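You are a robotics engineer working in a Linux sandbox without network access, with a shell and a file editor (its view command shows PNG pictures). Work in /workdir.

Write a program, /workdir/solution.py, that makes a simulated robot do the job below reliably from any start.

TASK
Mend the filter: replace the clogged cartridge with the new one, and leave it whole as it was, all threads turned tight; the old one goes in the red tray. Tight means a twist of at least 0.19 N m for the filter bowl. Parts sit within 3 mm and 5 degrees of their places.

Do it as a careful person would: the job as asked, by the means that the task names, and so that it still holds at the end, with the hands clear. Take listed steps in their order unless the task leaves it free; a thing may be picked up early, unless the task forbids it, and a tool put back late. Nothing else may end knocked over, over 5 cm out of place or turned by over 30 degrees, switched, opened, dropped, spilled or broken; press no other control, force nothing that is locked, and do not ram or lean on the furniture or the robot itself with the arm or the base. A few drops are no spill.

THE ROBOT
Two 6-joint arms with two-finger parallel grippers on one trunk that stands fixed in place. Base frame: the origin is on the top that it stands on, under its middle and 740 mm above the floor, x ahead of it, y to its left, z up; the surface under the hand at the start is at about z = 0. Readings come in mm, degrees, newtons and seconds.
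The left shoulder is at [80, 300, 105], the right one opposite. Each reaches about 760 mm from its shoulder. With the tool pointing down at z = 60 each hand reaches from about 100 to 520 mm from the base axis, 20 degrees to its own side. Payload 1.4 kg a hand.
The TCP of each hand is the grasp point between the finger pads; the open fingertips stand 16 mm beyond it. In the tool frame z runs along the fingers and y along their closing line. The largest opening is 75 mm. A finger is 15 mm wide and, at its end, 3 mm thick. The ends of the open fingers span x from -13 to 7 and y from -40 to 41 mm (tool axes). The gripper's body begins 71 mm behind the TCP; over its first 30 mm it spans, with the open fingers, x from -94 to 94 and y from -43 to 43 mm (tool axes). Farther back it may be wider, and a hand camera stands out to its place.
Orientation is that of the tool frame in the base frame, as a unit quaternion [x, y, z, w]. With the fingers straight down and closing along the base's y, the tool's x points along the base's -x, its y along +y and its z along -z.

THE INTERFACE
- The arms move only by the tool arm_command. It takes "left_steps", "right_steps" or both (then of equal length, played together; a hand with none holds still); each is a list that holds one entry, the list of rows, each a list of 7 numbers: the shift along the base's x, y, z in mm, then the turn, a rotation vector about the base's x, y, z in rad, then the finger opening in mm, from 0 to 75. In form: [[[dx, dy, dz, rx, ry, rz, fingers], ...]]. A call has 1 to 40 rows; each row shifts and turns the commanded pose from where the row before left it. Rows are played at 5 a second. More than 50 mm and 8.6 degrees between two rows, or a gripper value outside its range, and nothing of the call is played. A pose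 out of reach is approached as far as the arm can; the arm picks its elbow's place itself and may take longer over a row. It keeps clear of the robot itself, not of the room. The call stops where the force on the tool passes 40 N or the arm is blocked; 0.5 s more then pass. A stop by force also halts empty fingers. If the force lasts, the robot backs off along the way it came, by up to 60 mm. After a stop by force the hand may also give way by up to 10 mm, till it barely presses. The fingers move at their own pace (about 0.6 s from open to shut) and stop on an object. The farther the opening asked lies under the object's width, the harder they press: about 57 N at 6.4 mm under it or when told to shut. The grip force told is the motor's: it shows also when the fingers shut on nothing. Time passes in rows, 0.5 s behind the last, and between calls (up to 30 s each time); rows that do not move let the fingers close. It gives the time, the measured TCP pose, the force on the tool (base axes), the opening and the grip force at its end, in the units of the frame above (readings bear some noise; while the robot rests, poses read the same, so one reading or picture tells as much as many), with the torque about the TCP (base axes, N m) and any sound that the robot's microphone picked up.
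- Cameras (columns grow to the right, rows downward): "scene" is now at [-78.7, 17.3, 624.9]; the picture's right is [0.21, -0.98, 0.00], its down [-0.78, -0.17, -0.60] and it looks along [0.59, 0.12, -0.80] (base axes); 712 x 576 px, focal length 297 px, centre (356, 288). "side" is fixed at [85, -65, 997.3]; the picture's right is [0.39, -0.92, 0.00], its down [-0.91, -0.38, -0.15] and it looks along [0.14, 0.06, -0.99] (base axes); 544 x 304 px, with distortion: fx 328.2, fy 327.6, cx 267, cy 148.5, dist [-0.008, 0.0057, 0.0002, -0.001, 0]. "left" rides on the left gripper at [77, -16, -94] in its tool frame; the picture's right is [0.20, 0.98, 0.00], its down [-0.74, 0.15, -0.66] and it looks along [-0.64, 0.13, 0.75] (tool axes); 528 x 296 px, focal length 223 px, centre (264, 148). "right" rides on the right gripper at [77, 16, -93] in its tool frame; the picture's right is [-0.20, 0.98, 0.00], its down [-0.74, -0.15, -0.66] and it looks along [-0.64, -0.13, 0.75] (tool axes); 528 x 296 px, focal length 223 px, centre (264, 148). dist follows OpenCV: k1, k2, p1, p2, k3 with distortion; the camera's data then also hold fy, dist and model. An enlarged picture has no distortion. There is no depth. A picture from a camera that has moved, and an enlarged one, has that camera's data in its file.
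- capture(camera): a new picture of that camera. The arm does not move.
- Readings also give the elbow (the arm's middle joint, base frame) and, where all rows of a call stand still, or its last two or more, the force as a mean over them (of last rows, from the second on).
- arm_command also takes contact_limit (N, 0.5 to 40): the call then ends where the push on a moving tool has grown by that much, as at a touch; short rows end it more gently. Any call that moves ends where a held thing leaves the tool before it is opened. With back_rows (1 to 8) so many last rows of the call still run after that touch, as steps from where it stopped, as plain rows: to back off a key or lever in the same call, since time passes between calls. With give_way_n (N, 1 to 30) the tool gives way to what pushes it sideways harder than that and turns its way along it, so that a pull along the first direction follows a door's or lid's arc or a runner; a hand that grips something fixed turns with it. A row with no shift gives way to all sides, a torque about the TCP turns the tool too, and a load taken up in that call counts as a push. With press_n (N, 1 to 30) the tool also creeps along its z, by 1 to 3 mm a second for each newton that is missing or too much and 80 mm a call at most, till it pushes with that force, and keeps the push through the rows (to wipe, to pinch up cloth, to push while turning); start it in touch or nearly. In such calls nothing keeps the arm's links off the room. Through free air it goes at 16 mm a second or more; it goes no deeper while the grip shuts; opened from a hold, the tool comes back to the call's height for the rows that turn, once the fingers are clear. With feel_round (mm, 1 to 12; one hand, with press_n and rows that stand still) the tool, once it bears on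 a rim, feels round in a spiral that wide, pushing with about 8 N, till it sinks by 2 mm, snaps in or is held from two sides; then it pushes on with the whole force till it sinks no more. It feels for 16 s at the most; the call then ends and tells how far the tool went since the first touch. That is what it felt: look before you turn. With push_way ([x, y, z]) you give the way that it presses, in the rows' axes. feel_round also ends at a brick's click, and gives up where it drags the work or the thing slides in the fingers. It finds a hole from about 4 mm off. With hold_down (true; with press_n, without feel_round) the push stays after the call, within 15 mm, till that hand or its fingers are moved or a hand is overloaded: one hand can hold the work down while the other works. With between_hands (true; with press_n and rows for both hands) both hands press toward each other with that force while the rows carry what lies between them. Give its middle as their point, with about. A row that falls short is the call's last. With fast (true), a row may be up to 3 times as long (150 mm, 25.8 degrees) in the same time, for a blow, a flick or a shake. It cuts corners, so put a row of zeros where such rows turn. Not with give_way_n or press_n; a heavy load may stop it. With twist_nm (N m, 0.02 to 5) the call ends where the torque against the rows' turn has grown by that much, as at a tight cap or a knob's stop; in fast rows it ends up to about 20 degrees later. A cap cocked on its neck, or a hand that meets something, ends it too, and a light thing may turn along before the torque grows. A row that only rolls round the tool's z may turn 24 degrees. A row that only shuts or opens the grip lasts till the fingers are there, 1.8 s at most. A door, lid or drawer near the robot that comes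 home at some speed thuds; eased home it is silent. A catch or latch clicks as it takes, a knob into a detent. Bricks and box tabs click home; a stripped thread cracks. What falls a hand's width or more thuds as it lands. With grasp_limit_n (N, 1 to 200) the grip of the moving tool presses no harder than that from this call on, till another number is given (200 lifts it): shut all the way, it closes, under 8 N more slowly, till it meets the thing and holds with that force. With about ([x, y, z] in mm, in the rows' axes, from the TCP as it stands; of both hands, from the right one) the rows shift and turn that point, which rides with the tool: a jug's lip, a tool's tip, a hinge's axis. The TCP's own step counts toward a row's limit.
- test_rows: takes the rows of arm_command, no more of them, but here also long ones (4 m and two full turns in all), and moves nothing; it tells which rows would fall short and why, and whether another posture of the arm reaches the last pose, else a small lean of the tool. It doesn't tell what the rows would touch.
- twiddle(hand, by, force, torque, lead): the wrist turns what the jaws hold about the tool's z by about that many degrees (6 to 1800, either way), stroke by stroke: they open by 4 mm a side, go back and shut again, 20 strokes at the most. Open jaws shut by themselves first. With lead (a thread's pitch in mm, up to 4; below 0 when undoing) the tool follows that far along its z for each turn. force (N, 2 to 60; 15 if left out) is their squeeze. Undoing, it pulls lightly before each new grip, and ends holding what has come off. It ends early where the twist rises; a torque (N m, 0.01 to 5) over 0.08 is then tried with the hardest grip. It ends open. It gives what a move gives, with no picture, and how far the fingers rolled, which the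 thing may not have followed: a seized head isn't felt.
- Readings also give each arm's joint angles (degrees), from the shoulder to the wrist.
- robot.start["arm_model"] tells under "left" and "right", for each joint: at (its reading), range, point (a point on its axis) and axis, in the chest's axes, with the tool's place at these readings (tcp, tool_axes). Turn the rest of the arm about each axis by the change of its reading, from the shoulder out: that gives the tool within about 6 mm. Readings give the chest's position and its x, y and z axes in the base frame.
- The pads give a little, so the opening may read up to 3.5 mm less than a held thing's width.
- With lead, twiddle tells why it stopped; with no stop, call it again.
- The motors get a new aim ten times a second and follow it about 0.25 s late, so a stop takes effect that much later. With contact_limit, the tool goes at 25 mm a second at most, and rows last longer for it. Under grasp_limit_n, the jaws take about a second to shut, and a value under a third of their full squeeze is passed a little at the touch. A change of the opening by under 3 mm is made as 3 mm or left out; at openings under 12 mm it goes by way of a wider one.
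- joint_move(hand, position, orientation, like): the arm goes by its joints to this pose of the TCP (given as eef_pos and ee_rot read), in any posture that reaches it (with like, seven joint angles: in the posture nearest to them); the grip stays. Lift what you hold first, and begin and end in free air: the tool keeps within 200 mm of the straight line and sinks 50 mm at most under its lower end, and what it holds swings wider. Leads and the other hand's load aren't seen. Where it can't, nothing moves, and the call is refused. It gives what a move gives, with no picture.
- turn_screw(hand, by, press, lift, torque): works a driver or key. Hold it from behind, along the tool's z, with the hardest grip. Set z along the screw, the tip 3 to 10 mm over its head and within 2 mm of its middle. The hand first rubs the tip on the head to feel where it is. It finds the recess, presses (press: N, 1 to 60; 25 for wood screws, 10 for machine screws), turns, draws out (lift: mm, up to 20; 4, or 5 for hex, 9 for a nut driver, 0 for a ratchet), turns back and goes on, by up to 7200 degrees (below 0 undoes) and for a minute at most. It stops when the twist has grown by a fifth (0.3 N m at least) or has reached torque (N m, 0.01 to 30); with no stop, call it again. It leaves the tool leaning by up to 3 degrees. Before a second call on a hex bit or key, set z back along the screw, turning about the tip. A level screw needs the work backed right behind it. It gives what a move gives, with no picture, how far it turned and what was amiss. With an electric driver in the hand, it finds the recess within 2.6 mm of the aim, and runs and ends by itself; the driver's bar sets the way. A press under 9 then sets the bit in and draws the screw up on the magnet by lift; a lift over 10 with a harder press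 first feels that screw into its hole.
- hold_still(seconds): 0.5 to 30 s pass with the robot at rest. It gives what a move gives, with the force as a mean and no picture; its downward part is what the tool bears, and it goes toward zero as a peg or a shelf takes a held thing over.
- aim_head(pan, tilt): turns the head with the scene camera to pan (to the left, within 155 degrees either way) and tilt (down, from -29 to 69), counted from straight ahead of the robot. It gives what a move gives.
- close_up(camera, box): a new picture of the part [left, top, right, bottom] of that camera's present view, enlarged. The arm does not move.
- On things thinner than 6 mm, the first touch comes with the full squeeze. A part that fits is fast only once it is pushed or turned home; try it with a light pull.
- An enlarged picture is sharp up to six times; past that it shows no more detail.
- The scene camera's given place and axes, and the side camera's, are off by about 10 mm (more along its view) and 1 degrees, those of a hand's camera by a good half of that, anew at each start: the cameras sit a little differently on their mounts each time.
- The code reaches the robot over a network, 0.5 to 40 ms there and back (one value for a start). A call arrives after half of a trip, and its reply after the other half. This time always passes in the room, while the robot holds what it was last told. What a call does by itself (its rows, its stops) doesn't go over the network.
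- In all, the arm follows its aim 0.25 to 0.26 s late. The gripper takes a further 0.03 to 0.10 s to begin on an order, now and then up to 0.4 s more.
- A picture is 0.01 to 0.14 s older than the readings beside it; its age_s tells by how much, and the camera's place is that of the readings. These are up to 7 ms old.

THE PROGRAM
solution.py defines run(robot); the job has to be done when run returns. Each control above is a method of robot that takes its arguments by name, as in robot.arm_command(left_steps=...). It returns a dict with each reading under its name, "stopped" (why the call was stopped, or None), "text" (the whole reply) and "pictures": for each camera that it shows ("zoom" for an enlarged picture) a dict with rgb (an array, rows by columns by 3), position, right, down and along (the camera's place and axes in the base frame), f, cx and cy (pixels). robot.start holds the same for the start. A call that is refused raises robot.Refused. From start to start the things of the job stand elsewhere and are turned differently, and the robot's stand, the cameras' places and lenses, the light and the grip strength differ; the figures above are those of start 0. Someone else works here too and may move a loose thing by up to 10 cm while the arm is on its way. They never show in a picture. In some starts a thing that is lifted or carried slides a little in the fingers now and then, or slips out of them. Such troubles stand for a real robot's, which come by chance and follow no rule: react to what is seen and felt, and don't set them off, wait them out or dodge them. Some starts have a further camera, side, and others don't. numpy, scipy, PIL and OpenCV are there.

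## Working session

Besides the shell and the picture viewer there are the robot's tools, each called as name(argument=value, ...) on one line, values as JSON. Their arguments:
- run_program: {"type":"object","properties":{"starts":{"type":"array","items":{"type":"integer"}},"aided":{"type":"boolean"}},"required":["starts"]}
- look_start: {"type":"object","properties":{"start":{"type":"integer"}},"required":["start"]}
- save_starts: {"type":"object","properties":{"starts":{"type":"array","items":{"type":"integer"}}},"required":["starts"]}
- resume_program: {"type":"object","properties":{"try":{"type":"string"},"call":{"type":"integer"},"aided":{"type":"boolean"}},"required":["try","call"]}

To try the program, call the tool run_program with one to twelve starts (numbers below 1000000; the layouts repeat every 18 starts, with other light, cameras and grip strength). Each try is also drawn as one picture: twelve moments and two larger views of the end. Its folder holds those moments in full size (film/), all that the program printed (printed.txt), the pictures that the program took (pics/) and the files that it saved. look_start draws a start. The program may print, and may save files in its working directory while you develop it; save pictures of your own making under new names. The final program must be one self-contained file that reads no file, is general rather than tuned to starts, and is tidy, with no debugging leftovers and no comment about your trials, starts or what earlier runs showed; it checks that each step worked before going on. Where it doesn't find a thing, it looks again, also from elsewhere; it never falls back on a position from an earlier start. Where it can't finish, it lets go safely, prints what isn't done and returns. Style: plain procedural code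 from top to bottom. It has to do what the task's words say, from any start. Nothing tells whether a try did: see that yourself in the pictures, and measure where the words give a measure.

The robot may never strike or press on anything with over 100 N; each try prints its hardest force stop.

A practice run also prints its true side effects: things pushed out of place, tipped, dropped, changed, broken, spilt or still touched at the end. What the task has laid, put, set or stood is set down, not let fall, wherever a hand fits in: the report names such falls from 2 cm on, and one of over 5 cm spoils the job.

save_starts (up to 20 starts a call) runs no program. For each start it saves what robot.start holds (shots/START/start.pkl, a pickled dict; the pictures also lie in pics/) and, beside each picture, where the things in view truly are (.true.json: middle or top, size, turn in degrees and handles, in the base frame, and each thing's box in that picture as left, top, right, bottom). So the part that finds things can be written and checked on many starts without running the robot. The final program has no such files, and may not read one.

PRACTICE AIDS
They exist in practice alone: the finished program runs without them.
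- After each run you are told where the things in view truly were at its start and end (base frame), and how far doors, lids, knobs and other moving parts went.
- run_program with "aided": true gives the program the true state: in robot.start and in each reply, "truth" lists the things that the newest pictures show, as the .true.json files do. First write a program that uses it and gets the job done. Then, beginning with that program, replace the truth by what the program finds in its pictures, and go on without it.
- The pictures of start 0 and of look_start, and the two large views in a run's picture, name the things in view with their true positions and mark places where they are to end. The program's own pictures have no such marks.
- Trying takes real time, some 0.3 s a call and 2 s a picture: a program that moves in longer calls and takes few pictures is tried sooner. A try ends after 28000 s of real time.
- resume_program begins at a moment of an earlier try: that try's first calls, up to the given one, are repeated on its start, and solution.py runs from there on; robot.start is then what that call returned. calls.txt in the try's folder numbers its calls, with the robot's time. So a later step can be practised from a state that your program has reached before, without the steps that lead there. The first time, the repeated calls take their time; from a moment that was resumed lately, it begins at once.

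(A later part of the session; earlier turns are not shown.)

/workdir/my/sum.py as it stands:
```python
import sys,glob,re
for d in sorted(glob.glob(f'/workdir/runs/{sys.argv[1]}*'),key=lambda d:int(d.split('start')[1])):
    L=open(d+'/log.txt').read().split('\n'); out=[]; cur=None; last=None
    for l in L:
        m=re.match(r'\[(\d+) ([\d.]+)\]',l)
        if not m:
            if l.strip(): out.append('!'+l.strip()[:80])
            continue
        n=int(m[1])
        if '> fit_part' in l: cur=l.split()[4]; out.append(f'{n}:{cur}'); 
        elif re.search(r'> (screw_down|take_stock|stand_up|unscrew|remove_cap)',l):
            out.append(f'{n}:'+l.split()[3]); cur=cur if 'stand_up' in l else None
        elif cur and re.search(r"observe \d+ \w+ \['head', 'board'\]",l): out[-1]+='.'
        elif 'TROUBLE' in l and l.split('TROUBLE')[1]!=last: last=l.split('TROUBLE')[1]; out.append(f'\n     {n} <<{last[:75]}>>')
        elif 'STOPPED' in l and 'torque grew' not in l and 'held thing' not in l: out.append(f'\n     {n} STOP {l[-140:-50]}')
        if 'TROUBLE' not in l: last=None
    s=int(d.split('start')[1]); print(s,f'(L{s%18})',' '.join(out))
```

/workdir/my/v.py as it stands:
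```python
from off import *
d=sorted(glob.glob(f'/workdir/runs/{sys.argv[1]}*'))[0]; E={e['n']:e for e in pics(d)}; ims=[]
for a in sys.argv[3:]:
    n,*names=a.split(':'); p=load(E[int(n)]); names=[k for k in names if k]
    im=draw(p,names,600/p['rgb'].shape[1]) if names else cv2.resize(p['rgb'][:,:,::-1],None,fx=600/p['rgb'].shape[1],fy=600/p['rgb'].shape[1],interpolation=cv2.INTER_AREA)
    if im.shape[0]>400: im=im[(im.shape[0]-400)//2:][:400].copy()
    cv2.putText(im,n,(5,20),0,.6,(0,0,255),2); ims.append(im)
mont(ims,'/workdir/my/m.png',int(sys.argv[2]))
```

run_program(starts=[108,109,111,112,114,118,119,120,122,123,124,125], aided=true)

```text
start 108: the program ran to its end; ended at 16 s after 44 calls; force stops 0; side effects: none; picture: runs/033_start108/film.png
truly, at the start (base frame, mm): new cartridge middle [211.0, -148.0, 47.0], turned 58.0 degrees; centring cap middle [250.0, 0.0, 126.0], turned -90.0 degrees; filter bowl middle [250.0, 0.0, 98.0], turned -90.0 degrees; clogged cartridge middle [250.0, 0.0, 91.0], turned -90.0 degrees; scrap tray top [260.0, 205.0, 16.0], turned -90.0 degrees; teal t-shirt middle [389.0, -408.0, 29.0], its own corners (two of the hem, then the upper outer ends) [[443.0, -392.0, 1.0], [431.0, -455.0, 1.0], [397.0, -508.0, 2.0], [344.0, -392.0, 1.0]], the middle of its top edge [394.0, -462.0, 27.0], 21% lying open; red tray middle [260.0, 205.0, 27.0], turned -90.0 degrees; yellow t-shirt middle [476.0, 456.0, 35.0], its own corners (two of the hem, then the upper outer ends) [[572.0, 470.0, 2.0], [485.0, 490.0, 2.0], [400.0, 523.0, 1.0], [515.0, 369.0, 1.0]], the middle of its top edge [390.0, 406.0, 9.0], 22% lying open; filter leaflet middle [567.0, 15.0, 133.0], turned -89.0 degrees; filter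 parts board middle [295.0, 0.0, 12.0], turned -90.0 degrees; filter head middle [250.0, 0.0, 42.0], turned -90.0 degrees
truly, at the end (base frame, mm): new cartridge middle [211.0, -148.0, 47.0], turned 58.0 degrees; centring cap middle [250.0, 0.0, 126.0], turned -90.0 degrees; filter bowl middle [250.0, 0.0, 98.0], turned -90.0 degrees; clogged cartridge middle [250.0, 0.0, 91.0], turned -90.0 degrees; scrap tray top [260.0, 205.0, 16.0], turned -90.0 degrees; teal t-shirt middle [389.0, -408.0, 29.0], its own corners (two of the hem, then the upper outer ends) [[443.0, -392.0, 1.0], [431.0, -455.0, 1.0], [397.0, -508.0, 2.0], [344.0, -392.0, 1.0]], the middle of its top edge [394.0, -462.0, 27.0], 21% lying open; red tray middle [260.0, 205.0, 27.0], turned -90.0 degrees; yellow t-shirt middle [476.0, 456.0, 35.0], its own corners (two of the hem, then the upper outer ends) [[572.0, 470.0, 2.0], [485.0, 490.0, 2.0], [400.0, 523.0, 1.0], [515.0, 369.0, 1.0]], the middle of its top edge [390.0, 406.0, 9.0], 22% lying open; filter head middle [250.0, 0.0, 42.0], turned -90.0 degrees; filter parts board middle [295.0, 0.0, 12.0], turned -90.0 degrees
the fingers were not seen
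the fingers were not seen
the fingers were not seen
the fingers were not seen
the fingers were not seen
the fingers were not seen
the fingers were not seen
the fingers were not seen
the fingers were not seen
the fingers were not seen
the fingers were not seen
the fingers were not seen
the fingers were not seen
the fingers were not seen
Not done: the whole job

start 109: the program ran to its end; ended at 1121 s after 811 calls; force stops 1, the hardest at 104 N; side effects: filter head was pushed out of place; picture: runs/033_start109/film.png
truly, at the start (base frame, mm): new cartridge middle [303.0, -250.0, 47.0], turned -54.0 degrees; centring cap middle [300.0, 0.0, 126.0], turned -90.0 degrees; filter bowl middle [300.0, 0.0, 98.0], turned -90.0 degrees; clogged cartridge middle [300.0, 0.0, 91.0], turned -90.0 degrees; scrap tray top [310.0, 205.0, 16.0], turned -90.0 degrees; teal t-shirt middle [439.0, -408.0, 29.0], its own corners (two of the hem, then the upper outer ends) [[493.0, -392.0, 1.0], [481.0, -455.0, 1.0], [447.0, -508.0, 2.0], [394.0, -392.0, 1.0]], the middle of its top edge [444.0, -462.0, 27.0], 21% lying open; red tray middle [310.0, 205.0, 27.0], turned -90.0 degrees; yellow t-shirt middle [526.0, 456.0, 35.0], its own corners (two of the hem, then the upper outer ends) [[622.0, 470.0, 2.0], [535.0, 490.0, 2.0], [450.0, 523.0, 1.0], [565.0, 369.0, 1.0]], the middle of its top edge [440.0, 406.0, 9.0], 22% lying open; filter parts board middle [345.0, 0.0, 12.0], turned -90.0 degrees; filter head middle [300.0, 0.0, 42.0], turned -90.0 degrees; filter leaflet middle [620.0, 16.0, 133.0], turned -87.0 degrees
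truly, at the end (base frame, mm): new cartridge middle [299.0, -263.0, 47.0], turned -55.0 degrees; centring cap middle [394.0, -170.0, 130.0], turned -24.0 degrees; filter bowl middle [392.0, -170.0, 111.0], turned 121.0 degrees; clogged cartridge middle [391.0, -170.0, 95.0], turned -24.0 degrees; scrap tray top [310.0, 203.0, 16.0], turned -90.0 degrees; red tray middle [310.0, 203.0, 27.0], turned -90.0 degrees; filter head middle [386.0, -170.0, 47.0], turned -95.0 degrees; yellow t-shirt middle [526.0, 456.0, 35.0], its own corners (two of the hem, then the upper outer ends) [[622.0, 470.0, 2.0], [535.0, 490.0, 2.0], [450.0, 523.0, 1.0], [565.0, 369.0, 1.0]], the middle of its top edge [440.0, 406.0, 9.0], 22% lying open; filter parts board middle [345.0, -2.0, 12.0], turned -90.0 degrees; teal t-shirt middle [439.0, -408.0, 29.0], its own corners (two of the hem, then the upper outer ends) [[493.0, -392.0, 1.0], [481.0, -455.0, 1.0], [447.0, -508.0, 2.0], [394.0, -392.0, 1.0]], the middle of its top edge [444.0, -462.0, 27.0], 21% lying open
the bowl does not come loose
the bowl does not come loose
the bowl did not stay where it was set
the bowl was not found
the bowl was not found
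the bowl was not found
the bowl was not found
the bowl was not found
the bowl was not found
the bowl was not found
the bowl was not found
the bowl was not found
the bowl was not found
the bowl was not found
Not done: the old cartridge in the tray, the new cartridge in its place, the cap on it, the bowl screwed tight

start 111: the program ran to its end; ended at 599 s after 433 calls; force stops 0; side effects: none; picture: runs/033_start111/film.png
truly, at the start (base frame, mm): new cartridge middle [155.0, -82.0, 15.0], turned 83.0 degrees; centring cap middle [300.0, 0.0, 126.0], turned -90.0 degrees; filter bowl middle [300.0, 0.0, 98.0], turned -90.0 degrees; clogged cartridge middle [300.0, 0.0, 91.0], turned -90.0 degrees; scrap tray top [310.0, 205.0, 16.0], turned -90.0 degrees; teal t-shirt middle [439.0, -408.0, 29.0], its own corners (two of the hem, then the upper outer ends) [[493.0, -392.0, 1.0], [481.0, -455.0, 1.0], [447.0, -508.0, 2.0], [394.0, -392.0, 1.0]], the middle of its top edge [444.0, -462.0, 27.0], 21% lying open; red tray middle [310.0, 205.0, 27.0], turned -90.0 degrees; yellow t-shirt middle [526.0, 456.0, 35.0], its own corners (two of the hem, then the upper outer ends) [[622.0, 470.0, 2.0], [535.0, 490.0, 2.0], [450.0, 523.0, 1.0], [565.0, 369.0, 1.0]], the middle of its top edge [440.0, 406.0, 9.0], 22% lying open; filter parts board middle [345.0, 0.0, 12.0], turned -90.0 degrees; filter head middle [300.0, 0.0, 42.0], turned -90.0 degrees; filter leaflet middle [612.0, 9.0, 133.0], turned -87.0 degrees
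truly, at the end (base frame, mm): new cartridge middle [300.0, 0.0, 91.0], turned -86.0 degrees; centring cap middle [300.0, 0.0, 126.0], turned -88.0 degrees; filter bowl middle [300.0, -1.0, 98.0], turned -61.0 degrees; clogged cartridge middle [310.0, 205.0, 51.0], turned 129.0 degrees; scrap tray top [310.0, 205.0, 16.0], turned -90.0 degrees; teal t-shirt middle [439.0, -408.0, 29.0], its own corners (two of the hem, then the upper outer ends) [[493.0, -392.0, 1.0], [481.0, -455.0, 1.0], [447.0, -508.0, 2.0], [394.0, -392.0, 1.0]], the middle of its top edge [444.0, -462.0, 27.0], 21% lying open; red tray middle [310.0, 205.0, 27.0], turned -90.0 degrees; yellow t-shirt middle [526.0, 456.0, 35.0], its own corners (two of the hem, then the upper outer ends) [[622.0, 470.0, 2.0], [535.0, 490.0, 2.0], [450.0, 523.0, 1.0], [565.0, 369.0, 1.0]], the middle of its top edge [440.0, 406.0, 9.0], 22% lying open; filter head middle [300.0, -1.0, 42.0], turned -90.0 degrees; filter parts board middle [345.0, 0.0, 12.0], turned -90.0 degrees
the other hand does not see the new cartridge
The filter is mended.

start 112: the program ran to its end; ended at 536 s after 408 calls; force stops 0; side effects: none; picture: runs/033_start112/film.png
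truly, at the start (base frame, mm): new cartridge middle [191.0, -172.0, 47.0], turned -142.0 degrees; centring cap middle [250.0, -50.0, 126.0], turned -90.0 degrees; filter bowl middle [250.0, -50.0, 98.0], turned -90.0 degrees; clogged cartridge middle [250.0, -50.0, 91.0], turned -90.0 degrees; scrap tray top [260.0, 155.0, 16.0], turned -90.0 degrees; yellow t-shirt middle [476.0, 406.0, 35.0], its own corners (two of the hem, then the upper outer ends) [[572.0, 420.0, 2.0], [485.0, 440.0, 2.0], [400.0, 473.0, 1.0], [515.0, 319.0, 1.0]], the middle of its top edge [390.0, 356.0, 9.0], 22% lying open; teal t-shirt middle [389.0, -458.0, 29.0], its own corners (two of the hem, then the upper outer ends) [[443.0, -442.0, 1.0], [431.0, -505.0, 1.0], [397.0, -558.0, 2.0], [344.0, -442.0, 1.0]], the middle of its top edge [394.0, -512.0, 27.0], 21% lying open; red tray middle [260.0, 155.0, 27.0], turned -90.0 degrees; filter parts board middle [295.0, -50.0, 12.0], turned -90.0 degrees; filter leaflet middle [572.0, -61.0, 133.0], turned -92.0 degrees; filter head middle [250.0, -50.0, 42.0], turned -90.0 degrees
truly, at the end (base frame, mm): new cartridge middle [250.0, -50.0, 91.0], turned -132.0 degrees; centring cap middle [250.0, -51.0, 126.0], turned -85.0 degrees; filter bowl middle [250.0, -50.0, 98.0], turned -26.0 degrees; clogged cartridge middle [258.0, 156.0, 51.0], turned 83.0 degrees; scrap tray top [260.0, 155.0, 16.0], turned -90.0 degrees; teal t-shirt middle [389.0, -458.0, 29.0], its own corners (two of the hem, then the upper outer ends) [[443.0, -442.0, 1.0], [431.0, -505.0, 1.0], [397.0, -558.0, 2.0], [344.0, -442.0, 1.0]], the middle of its top edge [394.0, -512.0, 27.0], 21% lying open; yellow t-shirt middle [476.0, 406.0, 35.0], its own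 corners (two of the hem, then the upper outer ends) [[572.0, 420.0, 2.0], [485.0, 440.0, 2.0], [400.0, 473.0, 1.0], [515.0, 319.0, 1.0]], the middle of its top edge [390.0, 356.0, 9.0], 22% lying open; red tray middle [260.0, 155.0, 27.0], turned -90.0 degrees; filter head middle [250.0, -50.0, 42.0], turned -90.0 degrees; filter parts board middle [295.0, -50.0, 12.0], turned -90.0 degrees; filter leaflet middle [572.0, -61.0, 133.0], turned -92.0 degrees
the bowl is not where it was
stopped in row 5 (right hand): the held thing left the tool; the commanded pose is now the measured one
the bowl slipped out of the fingers
The filter is mended.

start 114: the program ran to its end; ended at 569 s after 429 calls; force stops 0; side effects: none; picture: runs/033_start114/film.png
truly, at the start (base frame, mm): new cartridge middle [259.0, -150.0, 47.0], turned -80.0 degrees; centring cap middle [300.0, 0.0, 126.0], turned -90.0 degrees; filter bowl middle [300.0, 0.0, 98.0], turned -90.0 degrees; clogged cartridge middle [300.0, 0.0, 91.0], turned -90.0 degrees; scrap tray top [310.0, 205.0, 16.0], turned -90.0 degrees; teal t-shirt middle [439.0, -408.0, 29.0], its own corners (two of the hem, then the upper outer ends) [[493.0, -392.0, 1.0], [481.0, -455.0, 1.0], [447.0, -508.0, 2.0], [394.0, -392.0, 1.0]], the middle of its top edge [444.0, -462.0, 27.0], 21% lying open; red tray middle [310.0, 205.0, 27.0], turned -90.0 degrees; yellow t-shirt middle [526.0, 456.0, 35.0], its own corners (two of the hem, then the upper outer ends) [[622.0, 470.0, 2.0], [535.0, 490.0, 2.0], [450.0, 523.0, 1.0], [565.0, 369.0, 1.0]], the middle of its top edge [440.0, 406.0, 9.0], 22% lying open; filter parts board middle [345.0, 0.0, 12.0], turned -90.0 degrees; filter head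 middle [300.0, 0.0, 42.0], turned -90.0 degrees; filter leaflet middle [612.0, -3.0, 133.0], turned -91.0 degrees
truly, at the end (base frame, mm): new cartridge middle [301.0, 0.0, 91.0], turned -72.0 degrees; centring cap middle [301.0, -1.0, 126.0], turned -97.0 degrees; filter bowl middle [300.0, 1.0, 98.0], turned -58.0 degrees; clogged cartridge middle [310.0, 205.0, 51.0], turned 129.0 degrees; scrap tray top [310.0, 205.0, 16.0], turned -90.0 degrees; red tray middle [310.0, 205.0, 27.0], turned -90.0 degrees; teal t-shirt middle [439.0, -408.0, 29.0], its own corners (two of the hem, then the upper outer ends) [[493.0, -392.0, 1.0], [481.0, -455.0, 1.0], [447.0, -508.0, 2.0], [394.0, -392.0, 1.0]], the middle of its top edge [444.0, -462.0, 27.0], 21% lying open; yellow t-shirt middle [526.0, 456.0, 35.0], its own corners (two of the hem, then the upper outer ends) [[622.0, 470.0, 2.0], [535.0, 490.0, 2.0], [450.0, 523.0, 1.0], [565.0, 369.0, 1.0]], the middle of its top edge [440.0, 406.0, 9.0], 22% lying open; filter head middle [300.0, 1.0, 42.0], turned -90.0 degrees; filter parts board middle [345.0, 0.0, 12.0], turned -90.0 degrees
The filter is mended.

start 118: the program ran to its end; ended at 472 s after 339 calls; force stops 0; side effects: none; picture: runs/033_start118/film.png
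truly, at the start (base frame, mm): new cartridge middle [295.0, -272.0, 47.0], turned 99.0 degrees; centring cap middle [250.0, -100.0, 126.0], turned -90.0 degrees; filter bowl middle [250.0, -100.0, 98.0], turned -90.0 degrees; clogged cartridge middle [250.0, -100.0, 91.0], turned -90.0 degrees; scrap tray top [260.0, 105.0, 16.0], turned -90.0 degrees; yellow t-shirt middle [476.0, 356.0, 35.0], its own corners (two of the hem, then the upper outer ends) [[572.0, 370.0, 2.0], [485.0, 390.0, 2.0], [400.0, 423.0, 1.0], [515.0, 269.0, 1.0]], the middle of its top edge [390.0, 306.0, 9.0], 22% lying open; teal t-shirt middle [389.0, -508.0, 29.0], its own corners (two of the hem, then the upper outer ends) [[443.0, -492.0, 1.0], [431.0, -555.0, 1.0], [397.0, -608.0, 2.0], [344.0, -492.0, 1.0]], the middle of its top edge [394.0, -562.0, 27.0], 21% lying open; filter parts board middle [295.0, -100.0, 12.0], turned -90.0 degrees; red tray middle [260.0, 105.0, 27.0], turned -90.0 degrees; filter leaflet middle [565.0, -94.0, 133.0], turned -92.0 degrees; filter head middle [250.0, -100.0, 42.0], turned -90.0 degrees
truly, at the end (base frame, mm): new cartridge middle [249.0, -101.0, 91.0], turned 140.0 degrees; centring cap middle [249.0, -101.0, 126.0], turned -88.0 degrees; filter bowl middle [250.0, -101.0, 98.0], turned -64.0 degrees; clogged cartridge middle [259.0, 107.0, 51.0], turned 74.0 degrees; scrap tray top [260.0, 105.0, 16.0], turned -90.0 degrees; yellow t-shirt middle [476.0, 356.0, 35.0], its own corners (two of the hem, then the upper outer ends) [[572.0, 370.0, 2.0], [485.0, 390.0, 2.0], [400.0, 423.0, 1.0], [515.0, 269.0, 1.0]], the middle of its top edge [390.0, 306.0, 9.0], 22% lying open; teal t-shirt middle [389.0, -508.0, 29.0], its own corners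 (two of the hem, then the upper outer ends) [[443.0, -492.0, 1.0], [431.0, -555.0, 1.0], [397.0, -608.0, 2.0], [344.0, -492.0, 1.0]], the middle of its top edge [394.0, -562.0, 27.0], 21% lying open; red tray middle [260.0, 105.0, 27.0], turned -90.0 degrees; filter head middle [250.0, -101.0, 42.0], turned -90.0 degrees; filter parts board middle [295.0, -100.0, 12.0], turned -90.0 degrees; filter leaflet middle [565.0, -94.0, 133.0], turned -92.0 degrees
The filter is mended.

start 119: the program ran to its end; ended at 269 s after 263 calls; force stops 0; side effects: none; picture: runs/033_start119/film.png
truly, at the start (base frame, mm): new cartridge middle [387.0, -163.0, 47.0], turned 82.0 degrees; centring cap middle [300.0, 0.0, 126.0], turned -90.0 degrees; filter bowl middle [300.0, 0.0, 98.0], turned -90.0 degrees; clogged cartridge middle [300.0, 0.0, 91.0], turned -90.0 degrees; scrap tray top [310.0, 205.0, 16.0], turned -90.0 degrees; teal t-shirt middle [439.0, -408.0, 29.0], its own corners (two of the hem, then the upper outer ends) [[493.0, -392.0, 1.0], [481.0, -455.0, 1.0], [447.0, -508.0, 2.0], [394.0, -392.0, 1.0]], the middle of its top edge [444.0, -462.0, 27.0], 21% lying open; red tray middle [310.0, 205.0, 27.0], turned -90.0 degrees; yellow t-shirt middle [526.0, 456.0, 35.0], its own corners (two of the hem, then the upper outer ends) [[622.0, 470.0, 2.0], [535.0, 490.0, 2.0], [450.0, 523.0, 1.0], [565.0, 369.0, 1.0]], the middle of its top edge [440.0, 406.0, 9.0], 22% lying open; filter parts board middle [345.0, 0.0, 12.0], turned -90.0 degrees; filter head middle [300.0, 0.0, 42.0], turned -90.0 degrees; filter leaflet middle [620.0, -7.0, 133.0], turned -92.0 degrees
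truly, at the end (base frame, mm): new cartridge middle [387.0, -163.0, 47.0], turned 82.0 degrees; centring cap middle [249.0, -268.0, 20.0], turned -149.0 degrees; filter bowl middle [338.0, -231.0, 53.0], turned -100.0 degrees; clogged cartridge middle [499.0, 85.0, 16.0], turned 178.0 degrees; scrap tray top [310.0, 205.0, 16.0], turned -90.0 degrees; teal t-shirt middle [439.0, -408.0, 29.0], its own corners (two of the hem, then the upper outer ends) [[493.0, -392.0, 1.0], [481.0, -455.0, 1.0], [447.0, -508.0, 2.0], [394.0, -392.0, 1.0]], the middle of its top edge [444.0, -462.0, 27.0], 21% lying open; red tray middle [310.0, 205.0, 27.0], turned -90.0 degrees; yellow t-shirt middle [526.0, 456.0, 35.0], its own corners (two of the hem, then the upper outer ends) [[622.0, 470.0, 2.0], [535.0, 490.0, 2.0], [450.0, 523.0, 1.0], [565.0, 369.0, 1.0]], the middle of its top edge [440.0, 406.0, 9.0], 22% lying open; filter head middle [301.0, 0.0, 42.0], turned -90.0 degrees; filter parts board middle [345.0, 0.0, 12.0], turned -90.0 degrees
stopped in row 13 (left hand): the held thing left the tool; the commanded pose is now the measured one
the old cartridge is out of reach
the old cartridge is out of reach
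the old cartridge is out of reach
the old cartridge is out of reach
the old cartridge is out of reach
the old cartridge is out of reach
the old cartridge is out of reach
the old cartridge is out of reach
the old cartridge is out of reach
the old cartridge is out of reach
the old cartridge is out of reach
the old cartridge is out of reach
the old cartridge is out of reach
Not done: the old cartridge in the tray, the new cartridge in its place, the cap on it, the bowl screwed tight

start 120: the program ran to its end; ended at 569 s after 405 calls; force stops 0; side effects: none; picture: runs/033_start120/film.png
truly, at the start (base frame, mm): new cartridge middle [218.0, -180.0, 47.0], turned -71.0 degrees; centring cap middle [300.0, 0.0, 126.0], turned -90.0 degrees; filter bowl middle [300.0, 0.0, 98.0], turned -90.0 degrees; clogged cartridge middle [300.0, 0.0, 91.0], turned -90.0 degrees; scrap tray top [310.0, 205.0, 16.0], turned -90.0 degrees; teal t-shirt middle [439.0, -408.0, 29.0], its own corners (two of the hem, then the upper outer ends) [[493.0, -392.0, 1.0], [481.0, -455.0, 1.0], [447.0, -508.0, 2.0], [394.0, -392.0, 1.0]], the middle of its top edge [444.0, -462.0, 27.0], 21% lying open; red tray middle [310.0, 205.0, 27.0], turned -90.0 degrees; yellow t-shirt middle [526.0, 456.0, 35.0], its own corners (two of the hem, then the upper outer ends) [[622.0, 470.0, 2.0], [535.0, 490.0, 2.0], [450.0, 523.0, 1.0], [565.0, 369.0, 1.0]], the middle of its top edge [440.0, 406.0, 9.0], 22% lying open; filter parts board middle [345.0, 0.0, 12.0], turned -90.0 degrees; filter head middle [300.0, 0.0, 42.0], turned -90.0 degrees; filter leaflet middle [621.0, -19.0, 133.0], turned -93.0 degrees
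truly, at the end (base frame, mm): new cartridge middle [300.0, 1.0, 91.0], turned -58.0 degrees; centring cap middle [301.0, 0.0, 126.0], turned -88.0 degrees; filter bowl middle [300.0, 1.0, 98.0], turned -65.0 degrees; clogged cartridge middle [310.0, 206.0, 51.0], turned 129.0 degrees; scrap tray top [310.0, 205.0, 16.0], turned -90.0 degrees; red tray middle [310.0, 205.0, 27.0], turned -90.0 degrees; teal t-shirt middle [439.0, -408.0, 29.0], its own corners (two of the hem, then the upper outer ends) [[493.0, -392.0, 1.0], [481.0, -455.0, 1.0], [447.0, -508.0, 2.0], [394.0, -392.0, 1.0]], the middle of its top edge [444.0, -462.0, 27.0], 21% lying open; yellow t-shirt middle [526.0, 456.0, 35.0], its own corners (two of the hem, then the upper outer ends) [[622.0, 470.0, 2.0], [535.0, 490.0, 2.0], [450.0, 523.0, 1.0], [565.0, 369.0, 1.0]], the middle of its top edge [440.0, 406.0, 9.0], 22% lying open; filter head middle [300.0, 1.0, 42.0], turned -90.0 degrees; filter parts board middle [345.0, 0.0, 12.0], turned -90.0 degrees
The filter is mended.

start 122: the program ran to its end; ended at 579 s after 401 calls; force stops 0; side effects: none; picture: runs/033_start122/film.png
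truly, at the start (base frame, mm): new cartridge middle [242.0, -97.0, 47.0], turned -29.0 degrees; centring cap middle [300.0, 50.0, 126.0], turned -90.0 degrees; filter bowl middle [300.0, 50.0, 98.0], turned -90.0 degrees; clogged cartridge middle [300.0, 50.0, 91.0], turned -90.0 degrees; scrap tray top [310.0, 255.0, 16.0], turned -90.0 degrees; teal t-shirt middle [439.0, -358.0, 29.0], its own corners (two of the hem, then the upper outer ends) [[493.0, -342.0, 1.0], [481.0, -405.0, 1.0], [447.0, -458.0, 2.0], [394.0, -342.0, 1.0]], the middle of its top edge [444.0, -412.0, 27.0], 21% lying open; red tray middle [310.0, 255.0, 27.0], turned -90.0 degrees; yellow t-shirt middle [526.0, 506.0, 35.0], its own corners (two of the hem, then the upper outer ends) [[622.0, 520.0, 2.0], [535.0, 540.0, 2.0], [450.0, 573.0, 1.0], [565.0, 419.0, 1.0]], the middle of its top edge [440.0, 456.0, 9.0], 22% lying open; filter parts board middle [345.0, 50.0, 12.0], turned -90.0 degrees; filter head middle [300.0, 50.0, 42.0], turned -90.0 degrees; filter leaflet middle [626.0, 70.0, 133.0], turned -92.0 degrees
truly, at the end (base frame, mm): new cartridge middle [301.0, 50.0, 91.0], turned -152.0 degrees; centring cap middle [301.0, 51.0, 126.0], turned 158.0 degrees; filter bowl middle [300.0, 49.0, 98.0], turned 46.0 degrees; clogged cartridge middle [309.0, 256.0, 51.0], turned 142.0 degrees; scrap tray top [310.0, 255.0, 16.0], turned -90.0 degrees; red tray middle [310.0, 255.0, 27.0], turned -90.0 degrees; teal t-shirt middle [439.0, -358.0, 29.0], its own corners (two of the hem, then the upper outer ends) [[493.0, -342.0, 1.0], [481.0, -405.0, 1.0], [447.0, -458.0, 2.0], [394.0, -342.0, 1.0]], the middle of its top edge [444.0, -412.0, 27.0], 21% lying open; yellow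 t-shirt middle [526.0, 506.0, 35.0], its own corners (two of the hem, then the upper outer ends) [[622.0, 520.0, 2.0], [535.0, 540.0, 2.0], [450.0, 573.0, 1.0], [565.0, 419.0, 1.0]], the middle of its top edge [440.0, 456.0, 9.0], 22% lying open; filter head middle [300.0, 49.0, 42.0], turned -90.0 degrees; filter parts board middle [345.0, 50.0, 12.0], turned -90.0 degrees
stopped in row 4 (right hand): the held thing left the tool; the commanded pose is now the measured one
the bowl slipped out of the fingers
The filter is mended.

start 123: the program ran to its end; ended at 512 s after 381 calls; force stops 0; side effects: none; picture: runs/033_start123/film.png
truly, at the start (base frame, mm): new cartridge middle [390.0, -94.0, 47.0], turned 124.0 degrees; centring cap middle [300.0, -100.0, 126.0], turned -90.0 degrees; filter bowl middle [300.0, -100.0, 98.0], turned -90.0 degrees; clogged cartridge middle [300.0, -100.0, 91.0], turned -90.0 degrees; scrap tray top [310.0, 105.0, 16.0], turned -90.0 degrees; yellow t-shirt middle [526.0, 356.0, 35.0], its own corners (two of the hem, then the upper outer ends) [[622.0, 370.0, 2.0], [535.0, 390.0, 2.0], [450.0, 423.0, 1.0], [565.0, 269.0, 1.0]], the middle of its top edge [440.0, 306.0, 9.0], 22% lying open; red tray middle [310.0, 105.0, 27.0], turned -90.0 degrees; filter parts board middle [345.0, -100.0, 12.0], turned -90.0 degrees; teal t-shirt middle [439.0, -508.0, 29.0], its own corners (two of the hem, then the upper outer ends) [[493.0, -492.0, 1.0], [481.0, -555.0, 1.0], [447.0, -608.0, 2.0], [394.0, -492.0, 1.0]], the middle of its top edge [444.0, -562.0, 27.0], 21% lying open; filter head middle [300.0, -100.0, 42.0], turned -90.0 degrees; filter leaflet middle [612.0, -104.0, 133.0], turned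 -89.0 degrees
truly, at the end (base frame, mm): new cartridge middle [300.0, -99.0, 91.0], turned 133.0 degrees; centring cap middle [299.0, -99.0, 126.0], turned -93.0 degrees; filter bowl middle [300.0, -100.0, 98.0], turned -65.0 degrees; clogged cartridge middle [309.0, 107.0, 51.0], turned 89.0 degrees; scrap tray top [310.0, 105.0, 16.0], turned -90.0 degrees; teal t-shirt middle [439.0, -508.0, 29.0], its own corners (two of the hem, then the upper outer ends) [[493.0, -492.0, 1.0], [481.0, -555.0, 1.0], [447.0, -608.0, 2.0], [394.0, -492.0, 1.0]], the middle of its top edge [444.0, -562.0, 27.0], 21% lying open; yellow t-shirt middle [526.0, 356.0, 35.0], its own corners (two of the hem, then the upper outer ends) [[622.0, 370.0, 2.0], [535.0, 390.0, 2.0], [450.0, 423.0, 1.0], [565.0, 269.0, 1.0]], the middle of its top edge [440.0, 306.0, 9.0], 22% lying open; red tray middle [310.0, 105.0, 27.0], turned -90.0 degrees; filter head middle [300.0, -100.0, 42.0], turned -90.0 degrees; filter parts board middle [345.0, -100.0, 12.0], turned -90.0 degrees; filter leaflet middle [612.0, -104.0, 133.0], turned -89.0 degrees
The filter is mended.

start 124: the program ran to its end; ended at 479 s after 394 calls; force stops 1, the hardest at 43 N; side effects: none; picture: runs/033_start124/film.png
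truly, at the start (base frame, mm): new cartridge middle [321.0, -231.0, 47.0], turned -40.0 degrees; centring cap middle [250.0, -100.0, 126.0], turned -90.0 degrees; filter bowl middle [250.0, -100.0, 98.0], turned -90.0 degrees; clogged cartridge middle [250.0, -100.0, 91.0], turned -90.0 degrees; scrap tray top [260.0, 105.0, 16.0], turned -90.0 degrees; yellow t-shirt middle [476.0, 356.0, 35.0], its own corners (two of the hem, then the upper outer ends) [[572.0, 370.0, 2.0], [485.0, 390.0, 2.0], [400.0, 423.0, 1.0], [515.0, 269.0, 1.0]], the middle of its top edge [390.0, 306.0, 9.0], 22% lying open; teal t-shirt middle [389.0, -508.0, 29.0], its own corners (two of the hem, then the upper outer ends) [[443.0, -492.0, 1.0], [431.0, -555.0, 1.0], [397.0, -608.0, 2.0], [344.0, -492.0, 1.0]], the middle of its top edge [394.0, -562.0, 27.0], 21% lying open; filter parts board middle [295.0, -100.0, 12.0], turned -90.0 degrees; red tray middle [260.0, 105.0, 27.0], turned -90.0 degrees; filter head middle [250.0, -100.0, 42.0], turned -90.0 degrees; filter leaflet middle [582.0, -94.0, 133.0], turned -91.0 degrees
truly, at the end (base frame, mm): new cartridge middle [258.0, -379.0, 47.0], turned -32.0 degrees; centring cap middle [257.0, -379.0, 82.0], turned -112.0 degrees; filter bowl middle [366.0, -316.0, 53.0], turned -98.0 degrees; clogged cartridge middle [259.0, 108.0, 51.0], turned 106.0 degrees; scrap tray top [260.0, 105.0, 16.0], turned -90.0 degrees; teal t-shirt middle [389.0, -508.0, 29.0], its own corners (two of the hem, then the upper outer ends) [[443.0, -492.0, 1.0], [431.0, -555.0, 1.0], [397.0, -608.0, 2.0], [344.0, -492.0, 1.0]], the middle of its top edge [394.0, -562.0, 27.0], 21% lying open; yellow t-shirt middle [476.0, 356.0, 35.0], its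 own corners (two of the hem, then the upper outer ends) [[572.0, 370.0, 2.0], [485.0, 390.0, 2.0], [400.0, 423.0, 1.0], [515.0, 269.0, 1.0]], the middle of its top edge [390.0, 306.0, 9.0], 22% lying open; filter head middle [251.0, -100.0, 42.0], turned -90.0 degrees; filter parts board middle [295.0, -100.0, 12.0], turned -90.0 degrees; red tray middle [260.0, 105.0, 27.0], turned -90.0 degrees; filter leaflet middle [582.0, -94.0, 133.0], turned -91.0 degrees
the bowl is not where it was
the cap does not go in
stopped in row 1 (right hand): the force on the tool passed its limit at 43 N (the readings are from after the stop); the commanded pose is now the measured one
there is no free spot for the cap
there is no free spot for the cap
there is no free spot for the cap
there is no free spot for the cap
there is no free spot for the cap
there is no free spot for the cap
there is no free spot for the cap
there is no free spot for the cap
there is no free spot for the cap
there is no free spot for the cap
there is no free spot for the cap
Not done: the cap on it, the bowl screwed tight

start 125: the program ran to its end; ended at 515 s after 373 calls; force stops 0; side effects: none; picture: runs/033_start125/film.png
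truly, at the start (base frame, mm): new cartridge middle [220.0, -152.0, 47.0], turned 103.0 degrees; centring cap middle [250.0, 0.0, 126.0], turned -90.0 degrees; filter bowl middle [250.0, 0.0, 98.0], turned -90.0 degrees; clogged cartridge middle [250.0, 0.0, 91.0], turned -90.0 degrees; scrap tray top [260.0, 205.0, 16.0], turned -90.0 degrees; teal t-shirt middle [389.0, -408.0, 29.0], its own corners (two of the hem, then the upper outer ends) [[443.0, -392.0, 1.0], [431.0, -455.0, 1.0], [397.0, -508.0, 2.0], [344.0, -392.0, 1.0]], the middle of its top edge [394.0, -462.0, 27.0], 21% lying open; red tray middle [260.0, 205.0, 27.0], turned -90.0 degrees; yellow t-shirt middle [476.0, 456.0, 35.0], its own corners (two of the hem, then the upper outer ends) [[572.0, 470.0, 2.0], [485.0, 490.0, 2.0], [400.0, 523.0, 1.0], [515.0, 369.0, 1.0]], the middle of its top edge [390.0, 406.0, 9.0], 22% lying open; filter leaflet middle [562.0, -17.0, 133.0], turned -86.0 degrees; filter parts board middle [295.0, 0.0, 12.0], turned -90.0 degrees; filter head middle [250.0, 0.0, 42.0], turned -90.0 degrees
truly, at the end (base frame, mm): new cartridge middle [250.0, -1.0, 91.0], turned 118.0 degrees; centring cap middle [250.0, -1.0, 126.0], turned -90.0 degrees; filter bowl middle [250.0, 0.0, 98.0], turned -61.0 degrees; clogged cartridge middle [260.0, 205.0, 51.0], turned 127.0 degrees; scrap tray top [260.0, 205.0, 16.0], turned -90.0 degrees; teal t-shirt middle [389.0, -408.0, 29.0], its own corners (two of the hem, then the upper outer ends) [[443.0, -392.0, 1.0], [431.0, -455.0, 1.0], [397.0, -508.0, 2.0], [344.0, -392.0, 1.0]], the middle of its top edge [394.0, -462.0, 27.0], 21% lying open; red tray middle [260.0, 205.0, 27.0], turned -90.0 degrees; yellow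 t-shirt middle [476.0, 456.0, 35.0], its own corners (two of the hem, then the upper outer ends) [[572.0, 470.0, 2.0], [485.0, 490.0, 2.0], [400.0, 523.0, 1.0], [515.0, 369.0, 1.0]], the middle of its top edge [390.0, 406.0, 9.0], 22% lying open; filter head middle [250.0, 0.0, 42.0], turned -90.0 degrees; filter parts board middle [295.0, 0.0, 12.0], turned -90.0 degrees
The filter is mended.
```

```bash
cd /workdir; python3 my/sum.py 033 | cut -c1-260 | grep -v -E "was not found>>|out of reach>>|no free spot|fingers were not" ; head -12 runs/033_start108/log.txt | cut -c1-200; cd my; python3 v.py 033_start108 2 5:left 5 8:left 11
```

```text
108 (L0) 
109 (L1) 27:unscrew 
     176 << the bowl does not come loose>> 176:take_stock 181:unscrew 
     350 << the bowl does not come loose>> 350:take_stock 355:unscrew 
     411 STOP ht hand): the force on the tool passed its limit at 104 N (the readings are from after the 
     414 << the bowl did not stay where it was set>> 414:take_stock 
111 (L3) 27:unscrew 115:remove_cap 177:new 177:stand_up. 
     200 << the other hand does not see the new cartridge>> 200:take_stock 222:new 222:stand_up....... 296:cap... 331:bowl... 365:screw_down 429:take_stock
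112 (L4) 27:unscrew 125:remove_cap 193:new... 224:cap... 266:bowl. 
     270 << the bowl is not where it was>> 270:take_stock 280:bowl. 
     294 << stopped in row 5 (right hand): the held thing left the tool; the commanded>> 294:take_stock 
     296 << the bowl slipped out of the fingers>> 296:take_stock 307:bowl... 340:screw_down 404:take_stock
114 (L6) 33:unscrew 128:remove_cap 191:new... 218:cap....... 299:bowl...... 358:screw_down 425:take_stock
118 (L10) 27:unscrew 121:remove_cap 182:new... 208:cap... 243:bowl... 273:screw_down 335:take_stock
119 (L11) 27:unscrew 124:remove_cap 
     162 << stopped in row 13 (left hand): the held thing left the tool; the commanded>> 162:take_stock 
120 (L12) 33:unscrew 136:remove_cap 198:new... 226:cap....... 300:bowl.... 338:screw_down 401:take_stock
122 (L14) 27:unscrew 120:remove_cap 188:new... 216:cap... 254:bowl. 
     268 << stopped in row 4 (right hand): the held thing left the tool; the commanded>> 268:take_stock 
     271 << the bowl slipped out of the fingers>> 271:take_stock 282:bowl.... 320:screw_down 397:take_stock
123 (L15) 29:unscrew 121:remove_cap 182:new....... 242:cap.... 288:bowl... 317:screw_down 377:take_stock
124 (L16) 27:unscrew 133:remove_cap 194:new... 223:cap... 267:bowl. 
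     271 << the bowl is not where it was>> 271:take_stock 281:cap......... 
     378 << the cap does not go in>> 378:take_stock 
     384 STOP ght hand): the force on the tool passed its limit at 43 N (the readings are from after the 
     384 << stopped in row 1 (right hand): the force on the tool passed its limit at 4>> 384:take_stock 
     392 STOP ht hand): the force on the tool changed by as much as was asked; the commanded pose now li
125 (L17) 27:unscrew 128:remove_cap 197:new... 230:cap... 269:bowl... 300:screw_down 369:take_stock
[0 0.0]  > survey
[0 0.0]   > find_filter
[1 0.0]    observe 1 scene ['head', 'board'] share 0.99 [-18.5   0.1   2. ] [ 0.2 -0.  -0.3]
[2 0.0]    observe 2 scene ['head', 'board'] share 0.97 [-2.1  2.5  0.2] [-0.1 -0.1 -0.1]
[2 0.0]   > rest left
[3 2.8]   > rest right
[4 4.8]   > calibrate left
[5 4.8]    observe 5 left ['left'] share 0.44 [0. 0. 0.] [0. 0. 0.]
[5 4.8]    TROUBLE the fingers were not seen
[5 4.8]   TROUBLE the fingers were not seen
[5 4.8]  > survey
[5 4.8]   > find_filter
```

```bash
cd /workdir; awk -F'[[ ]' '$2>=27 && $2<=175' runs/033_start109/log.txt | cut -c1-200 | grep -v "reach(" | head -70
```

```text
[27 33.3]    observe 27 scene ['new'] share 0.90 [-0.  -0.3 -0.1] [ 0. -0.  0.] new: est [   1.  -249.7   47.1] tilt 0.3 ERR [-2.   0.3  0.1] true tilt 0
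[27 33.3]    observe 27 scene ['new'] share 0.32 [0. 0. 0.] [0. 0. 0.] new: est [  18.9 -259.8   28. ] tilt 90.0 ERR [ 15.9  -9.8 -19. ] true tilt 0
[27 33.3]    observe 27 scene ['new'] share 0.32 [0. 0. 0.] [0. 0. 0.] new: est [  27.6 -264.8   28. ] tilt 90.0 ERR [ 24.6 -14.8 -19. ] true tilt 0
[27 33.3]    observe 27 scene ['new'] share 0.33 [0. 0. 0.] [0. 0. 0.] new: est [  10.2 -254.9   28. ] tilt 90.0 ERR [  7.2  -4.9 -19. ] true tilt 0
[27 33.3]  > remove_bowl
[27 33.3]   > unscrew
[27 33.3]    > rest right
[28 35.2]    set_fingers(1) left at [284.  361.9 242.3] off [-0.1  0.9  2. ] [ 0.4 -0.3  0.3] F [0.5, -1.1, 0.0] T [0.04, -0.01, 0.0] w 75.0 0.0 q [-14. -15.  92.  81.  91.   2.]
[30 38.4]    observe 30 left ['head', 'board'] share 0.99 [ 0.2 -0.3  0.1] [-0.   0.  -0.1]
[31 38.4]    observe 31 left ['bowl'] share 0.57 [-0.1  0.1  0.1] [0. 0. 0.] bowl: est [ 1.  -0.4 96.6] tilt 0.3 ERR [ 1.  -0.4 -1.4] true tilt 0
[31 38.4]    observe 31 left ['bowl'] share 0.54 [ 0.1 -0.1  0. ] [ 0.  0. -0.] bowl: est [-1.5  0.4 99.2] tilt 0.3 ERR [-1.5  0.4  1.2] true tilt 0
[31 38.4]    observe 31 left ['bowl'] share 0.40 [0. 0. 0.] [0. 0. 0.] bowl: est [  0.    0.  106.5] tilt 0.0 ERR [0.  0.  8.5] true tilt 0
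[39 45.3]    observe 39 left ['head', 'board'] share 0.99 [ 0.5 -0.2  1.7] [-0.2 -0.2  0.2]
[45 52.3]    set_fingers(1) left at [307.2   0.3  85.4] off [-1.3  0.2  1.4] [-0.1  0.1 -0.3] F [-1.3, 3.1, -0.8] T [-0.01, 0.15, -0.05] w 55.0 29.9 q [ 56.  31.  75.  77.  91. -63.]
[49 65.2]    set_fingers(1) left at [306.2  -0.7  86.8] off [-2.4 -0.8 -7.6] [ 0.4  0.7 -1.4] F [1.9, -1.3, -0.3] T [-0.02, 0.0, -0.04] w 74.8 0.2 q [44. 32. 73. 79. 90. 64.]
[53 72.9]    set_fingers(1) left at [307.5  -0.1  85.9] off [-1.  -0.2  1.9] [-0.3  0.1 -0.4] F [0.1, -0.1, 0.9] T [0.09, 0.26, 0.01] w 54.5 31.6 q [ 56.  31.  75.  77.  90. -63.]
[56 79.9]    set_fingers(1) left at [307.8  -1.2  93.6] off [-0.7 -1.4 -1.3] [-0.3  0.2 -1. ] F [0.4, -0.3, -0.7] T [-0.01, 0.02, -0.02] w 74.5 0.0 q [44. 32. 72. 79. 90. 64.]
[60 87.0]    set_fingers(1) left at [307.7   0.   83.1] off [-0.8 -0.1 -0.9] [-0.   0.1 -0.3] F [2.7, -2.3, 0.2] T [0.4, 0.54, 0.05] w 54.6 30.7 q [ 56.  31.  75.  77.  91. -63.]
[63 94.0]    set_fingers(1) left at [306.4  -0.7  89.4] off [-2.2 -0.9 -2.7] [-0.2  0.1 -1.1] F [0.2, 0.0, -0.5] T [-0.02, 0.0, -0.03] w 74.5 0.1 q [44. 31. 73. 78. 90. 64.]
[66 100.6]    set_fingers(1) left at [308.1   0.2  83.9] off [-0.4  0.1 -0.1] [ 0.   0.  -0.3] F [2.3, -2.4, 1.8] T [0.44, 0.48, 0.04] w 55.0 31.0 q [ 56.  31.  75.  77.  91. -63.]
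[69 107.8]    set_fingers(1) left at [306.   -1.   85.2] off [-2.6 -1.1 -7.7] [ 0.5  0.9 -1.3] F [0.9, 0.1, -0.7] T [-0.01, 0.03, -0.02] w 74.8 0.2 q [44. 32. 73. 79. 90. 64.]
[72 114.4]    set_fingers(1) left at [307.6  -0.8  84.7] off [-1.  -0.9  0.7] [-0.2  0.  -0.2] F [2.3, -3.2, 1.5] T [0.05, 0.2, 0.09] w 55.0 31.0 q [ 56.  31.  75.  77.  91. -63.]
[75 121.7]    set_fingers(1) left at [306.7  -0.9  85.6] off [-1.8 -1.  -8.1] [ 0.5  0.8 -1. ] F [0.9, -1.3, -0.6] T [-0.01, -0.01, -0.07] w 75.0 0.1 q [44. 32. 73. 79. 90. 64.]
[78 128.3]    set_fingers(1) left at [308.2   0.3  83.5] off [-0.4  0.1 -0.5] [-0.2  0.  -0.2] F [-0.3, 0.1, 0.2] T [-0.1, -0.08, 0.0] w 55.2 30.8 q [ 55.  31.  75.  77.  91. -63.]
[81 135.3]    set_fingers(1) left at [307.3  -1.1  88.4] off [-1.3 -1.3 -4. ] [-0.   0.1 -1.3] F [-0.1, -1.2, 0.7] T [-0.02, 0.01, 0.0] w 75.0 0.0 q [44. 32. 73. 78. 91. 64.]
[85 142.7]    set_fingers(1) left at [307.9   0.3  84.3] off [-0.6  0.2  0.3] [-0.   0.1 -0.4] F [-0.7, 0.2, 0.2] T [-0.04, 0.11, -0.02] w 55.2 31.1 q [ 55.  31.  75.  77.  91. -63.]
[88 149.7]    set_fingers(1) left at [306.4  -1.3  87.2] off [-2.2 -1.4 -6.1] [ 0.2  0.3 -0.7] F [0.1, -0.8, 0.2] T [-0.03, -0.04, -0.02] w 75.0 0.1 q [44. 32. 73. 78. 91. 65.]
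[95 159.0]    set_fingers(1) left at [308.1   1.2  85.3] off [-0.4  1.1  1.3] [ 0.1 -0.2 -0.4] F [1.9, -1.1, 3.5] T [0.14, 0.28, 0.05] w 55.1 30.3 q [ 56.  31.  75.  77.  91. -63.]
[100 167.4]    set_fingers(1) left at [303.1   1.3  87.5] off [-5.4  1.1  2.2] [ 0.3  1.1 -0.4] F [-0.3, 0.3, 2.9] T [0.01, -0.1, 0.01] w 75.0 0.1 q [44. 31. 74. 79. 90. 65.]
[107 176.8]    set_fingers(1) left at [306.6   0.5  85.5] off [-2.   0.4  1.5] [-0.   0.1 -0.2] F [3.6, 0.9, 4.8] T [0.08, 0.3, 0.03] w 55.2 30.4 q [ 56.  31.  75.  77.  91. -63.]
[110 183.8]    set_fingers(1) left at [301.3  -2.4  86.4] off [-7.3 -2.6 -8.1] [ 0.4  1.5 -0.6] F [1.1, -1.1, 2.0] T [0.04, -0.04, -0.03] w 75.0 0.1 q [45. 32. 73. 79. 90. 65.]
[117 193.3]    set_fingers(1) left at [307.5   0.5  85.5] off [-1.   0.4  1.5] [ 0.1  0.1 -0.4] F [0.1, 1.6, 6.8] T [0.08, 0.28, 0.01] w 55.3 30.6 q [ 56.  31.  75.  77.  91. -63.]
[120 200.7]    set_fingers(1) left at [303.3  -3.3  86.6] off [-5.3 -3.5 -7.8] [ 0.7  1.4 -2. ] F [-0.1, 0.0, -0.4] T [0.03, -0.02, -0.02] w 75.0 0.0 q [45. 33. 72. 80. 90. 64.]
[123 207.5]    set_fingers(1) left at [307.   -1.3  85. ] off [-1.6 -1.5  1. ] [-0.   0.1 -0.8] F [-0.2, 2.8, 6.3] T [-0.17, 0.05, 0.0] w 55.2 30.5 q [ 56.  31.  74.  77.  91. -64.]
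[126 214.4]    set_fingers(1) left at [307.7  -8.5  86.1] off [-0.9 -8.6 -7.9] [-1.1  0.3 -1.6] F [0.6, 0.7, 3.9] T [0.13, 0.0, -0.05] w 75.0 0.1 q [45. 32. 72. 77. 90. 64.]
[133 223.9]    set_fingers(1) left at [308.1   0.5  84.9] off [-0.4  0.4  0.9] [ 0.3  0.  -0.6] F [0.1, 2.6, 6.1] T [-0.09, 0.13, 0.0] w 55.3 30.4 q [ 56.  31.  74.  77.  91. -63.]
[136 230.9]    set_fingers(1) left at [307.8  -9.   86.6] off [-0.8 -9.2 -7.3] [-1.6 -0.  -1.3] F [0.8, -0.7, 4.1] T [0.08, -0.03, -0.03] w 74.9 0.2 q [45. 32. 73. 77. 89. 64.]
[143 240.5]    set_fingers(1) left at [308.9   3.7  85.3] off [0.3 3.5 1.3] [ 0.8 -0.2 -0.2] F [3.4, 1.3, 8.1] T [-0.04, 0.52, 0.08] w 55.2 30.0 q [ 55.  31.  75.  78.  91. -63.]
[146 247.6]    set_fingers(1) left at [301.7  -8.7  87.3] off [-6.9 -8.9 -6.9] [-0.8  1.6 -1.1] F [0.6, 0.2, 3.1] T [0.11, -0.02, 0.0] w 75.0 0.1 q [45. 32. 72. 79. 89. 65.]
[153 256.9]    set_fingers(1) left at [308.8   2.5  85.1] off [0.3 2.4 1.1] [ 0.8 -0.2 -0.7] F [2.1, 3.6, 8.2] T [-0.12, 0.44, 0.07] w 55.1 31.3 q [ 56.  31.  75.  78.  91. -64.]
[156 264.0]    set_fingers(1) left at [303.5  -9.6  86. ] off [-5.1 -9.8 -8.1] [-1.   1.  -2.1] F [0.4, 1.1, 3.5] T [0.09, -0.04, -0.05] w 75.0 0.0 q [45. 33. 72. 78. 89. 64.]
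[163 273.4]    set_fingers(1) left at [308.1   0.4  84.6] off [-0.4  0.3  0.6] [ 0.1  0.1 -0.6] F [-0.4, 1.1, 9.3] T [0.09, 0.38, 0.07] w 55.3 30.3 q [ 56.  31.  75.  77.  91. -64.]
[166 280.4]    set_fingers(1) left at [307.6 -10.3  86.7] off [ -1.  -10.4  -6.9] [-1.9  0.6 -1.4] F [0.6, 0.4, 2.8] T [0.07, -0.07, -0.05] w 74.9 0.1 q [45. 32. 72. 77. 89. 64.]
[173 289.7]    set_fingers(1) left at [309.    1.7  84.9] off [0.4 1.6 0.9] [ 0.5  0.  -0.6] F [-0.9, 2.9, 8.2] T [-0.05, 0.22, 0.0] w 55.3 30.8 q [ 55.  31.  74.  78.  91. -64.]
```

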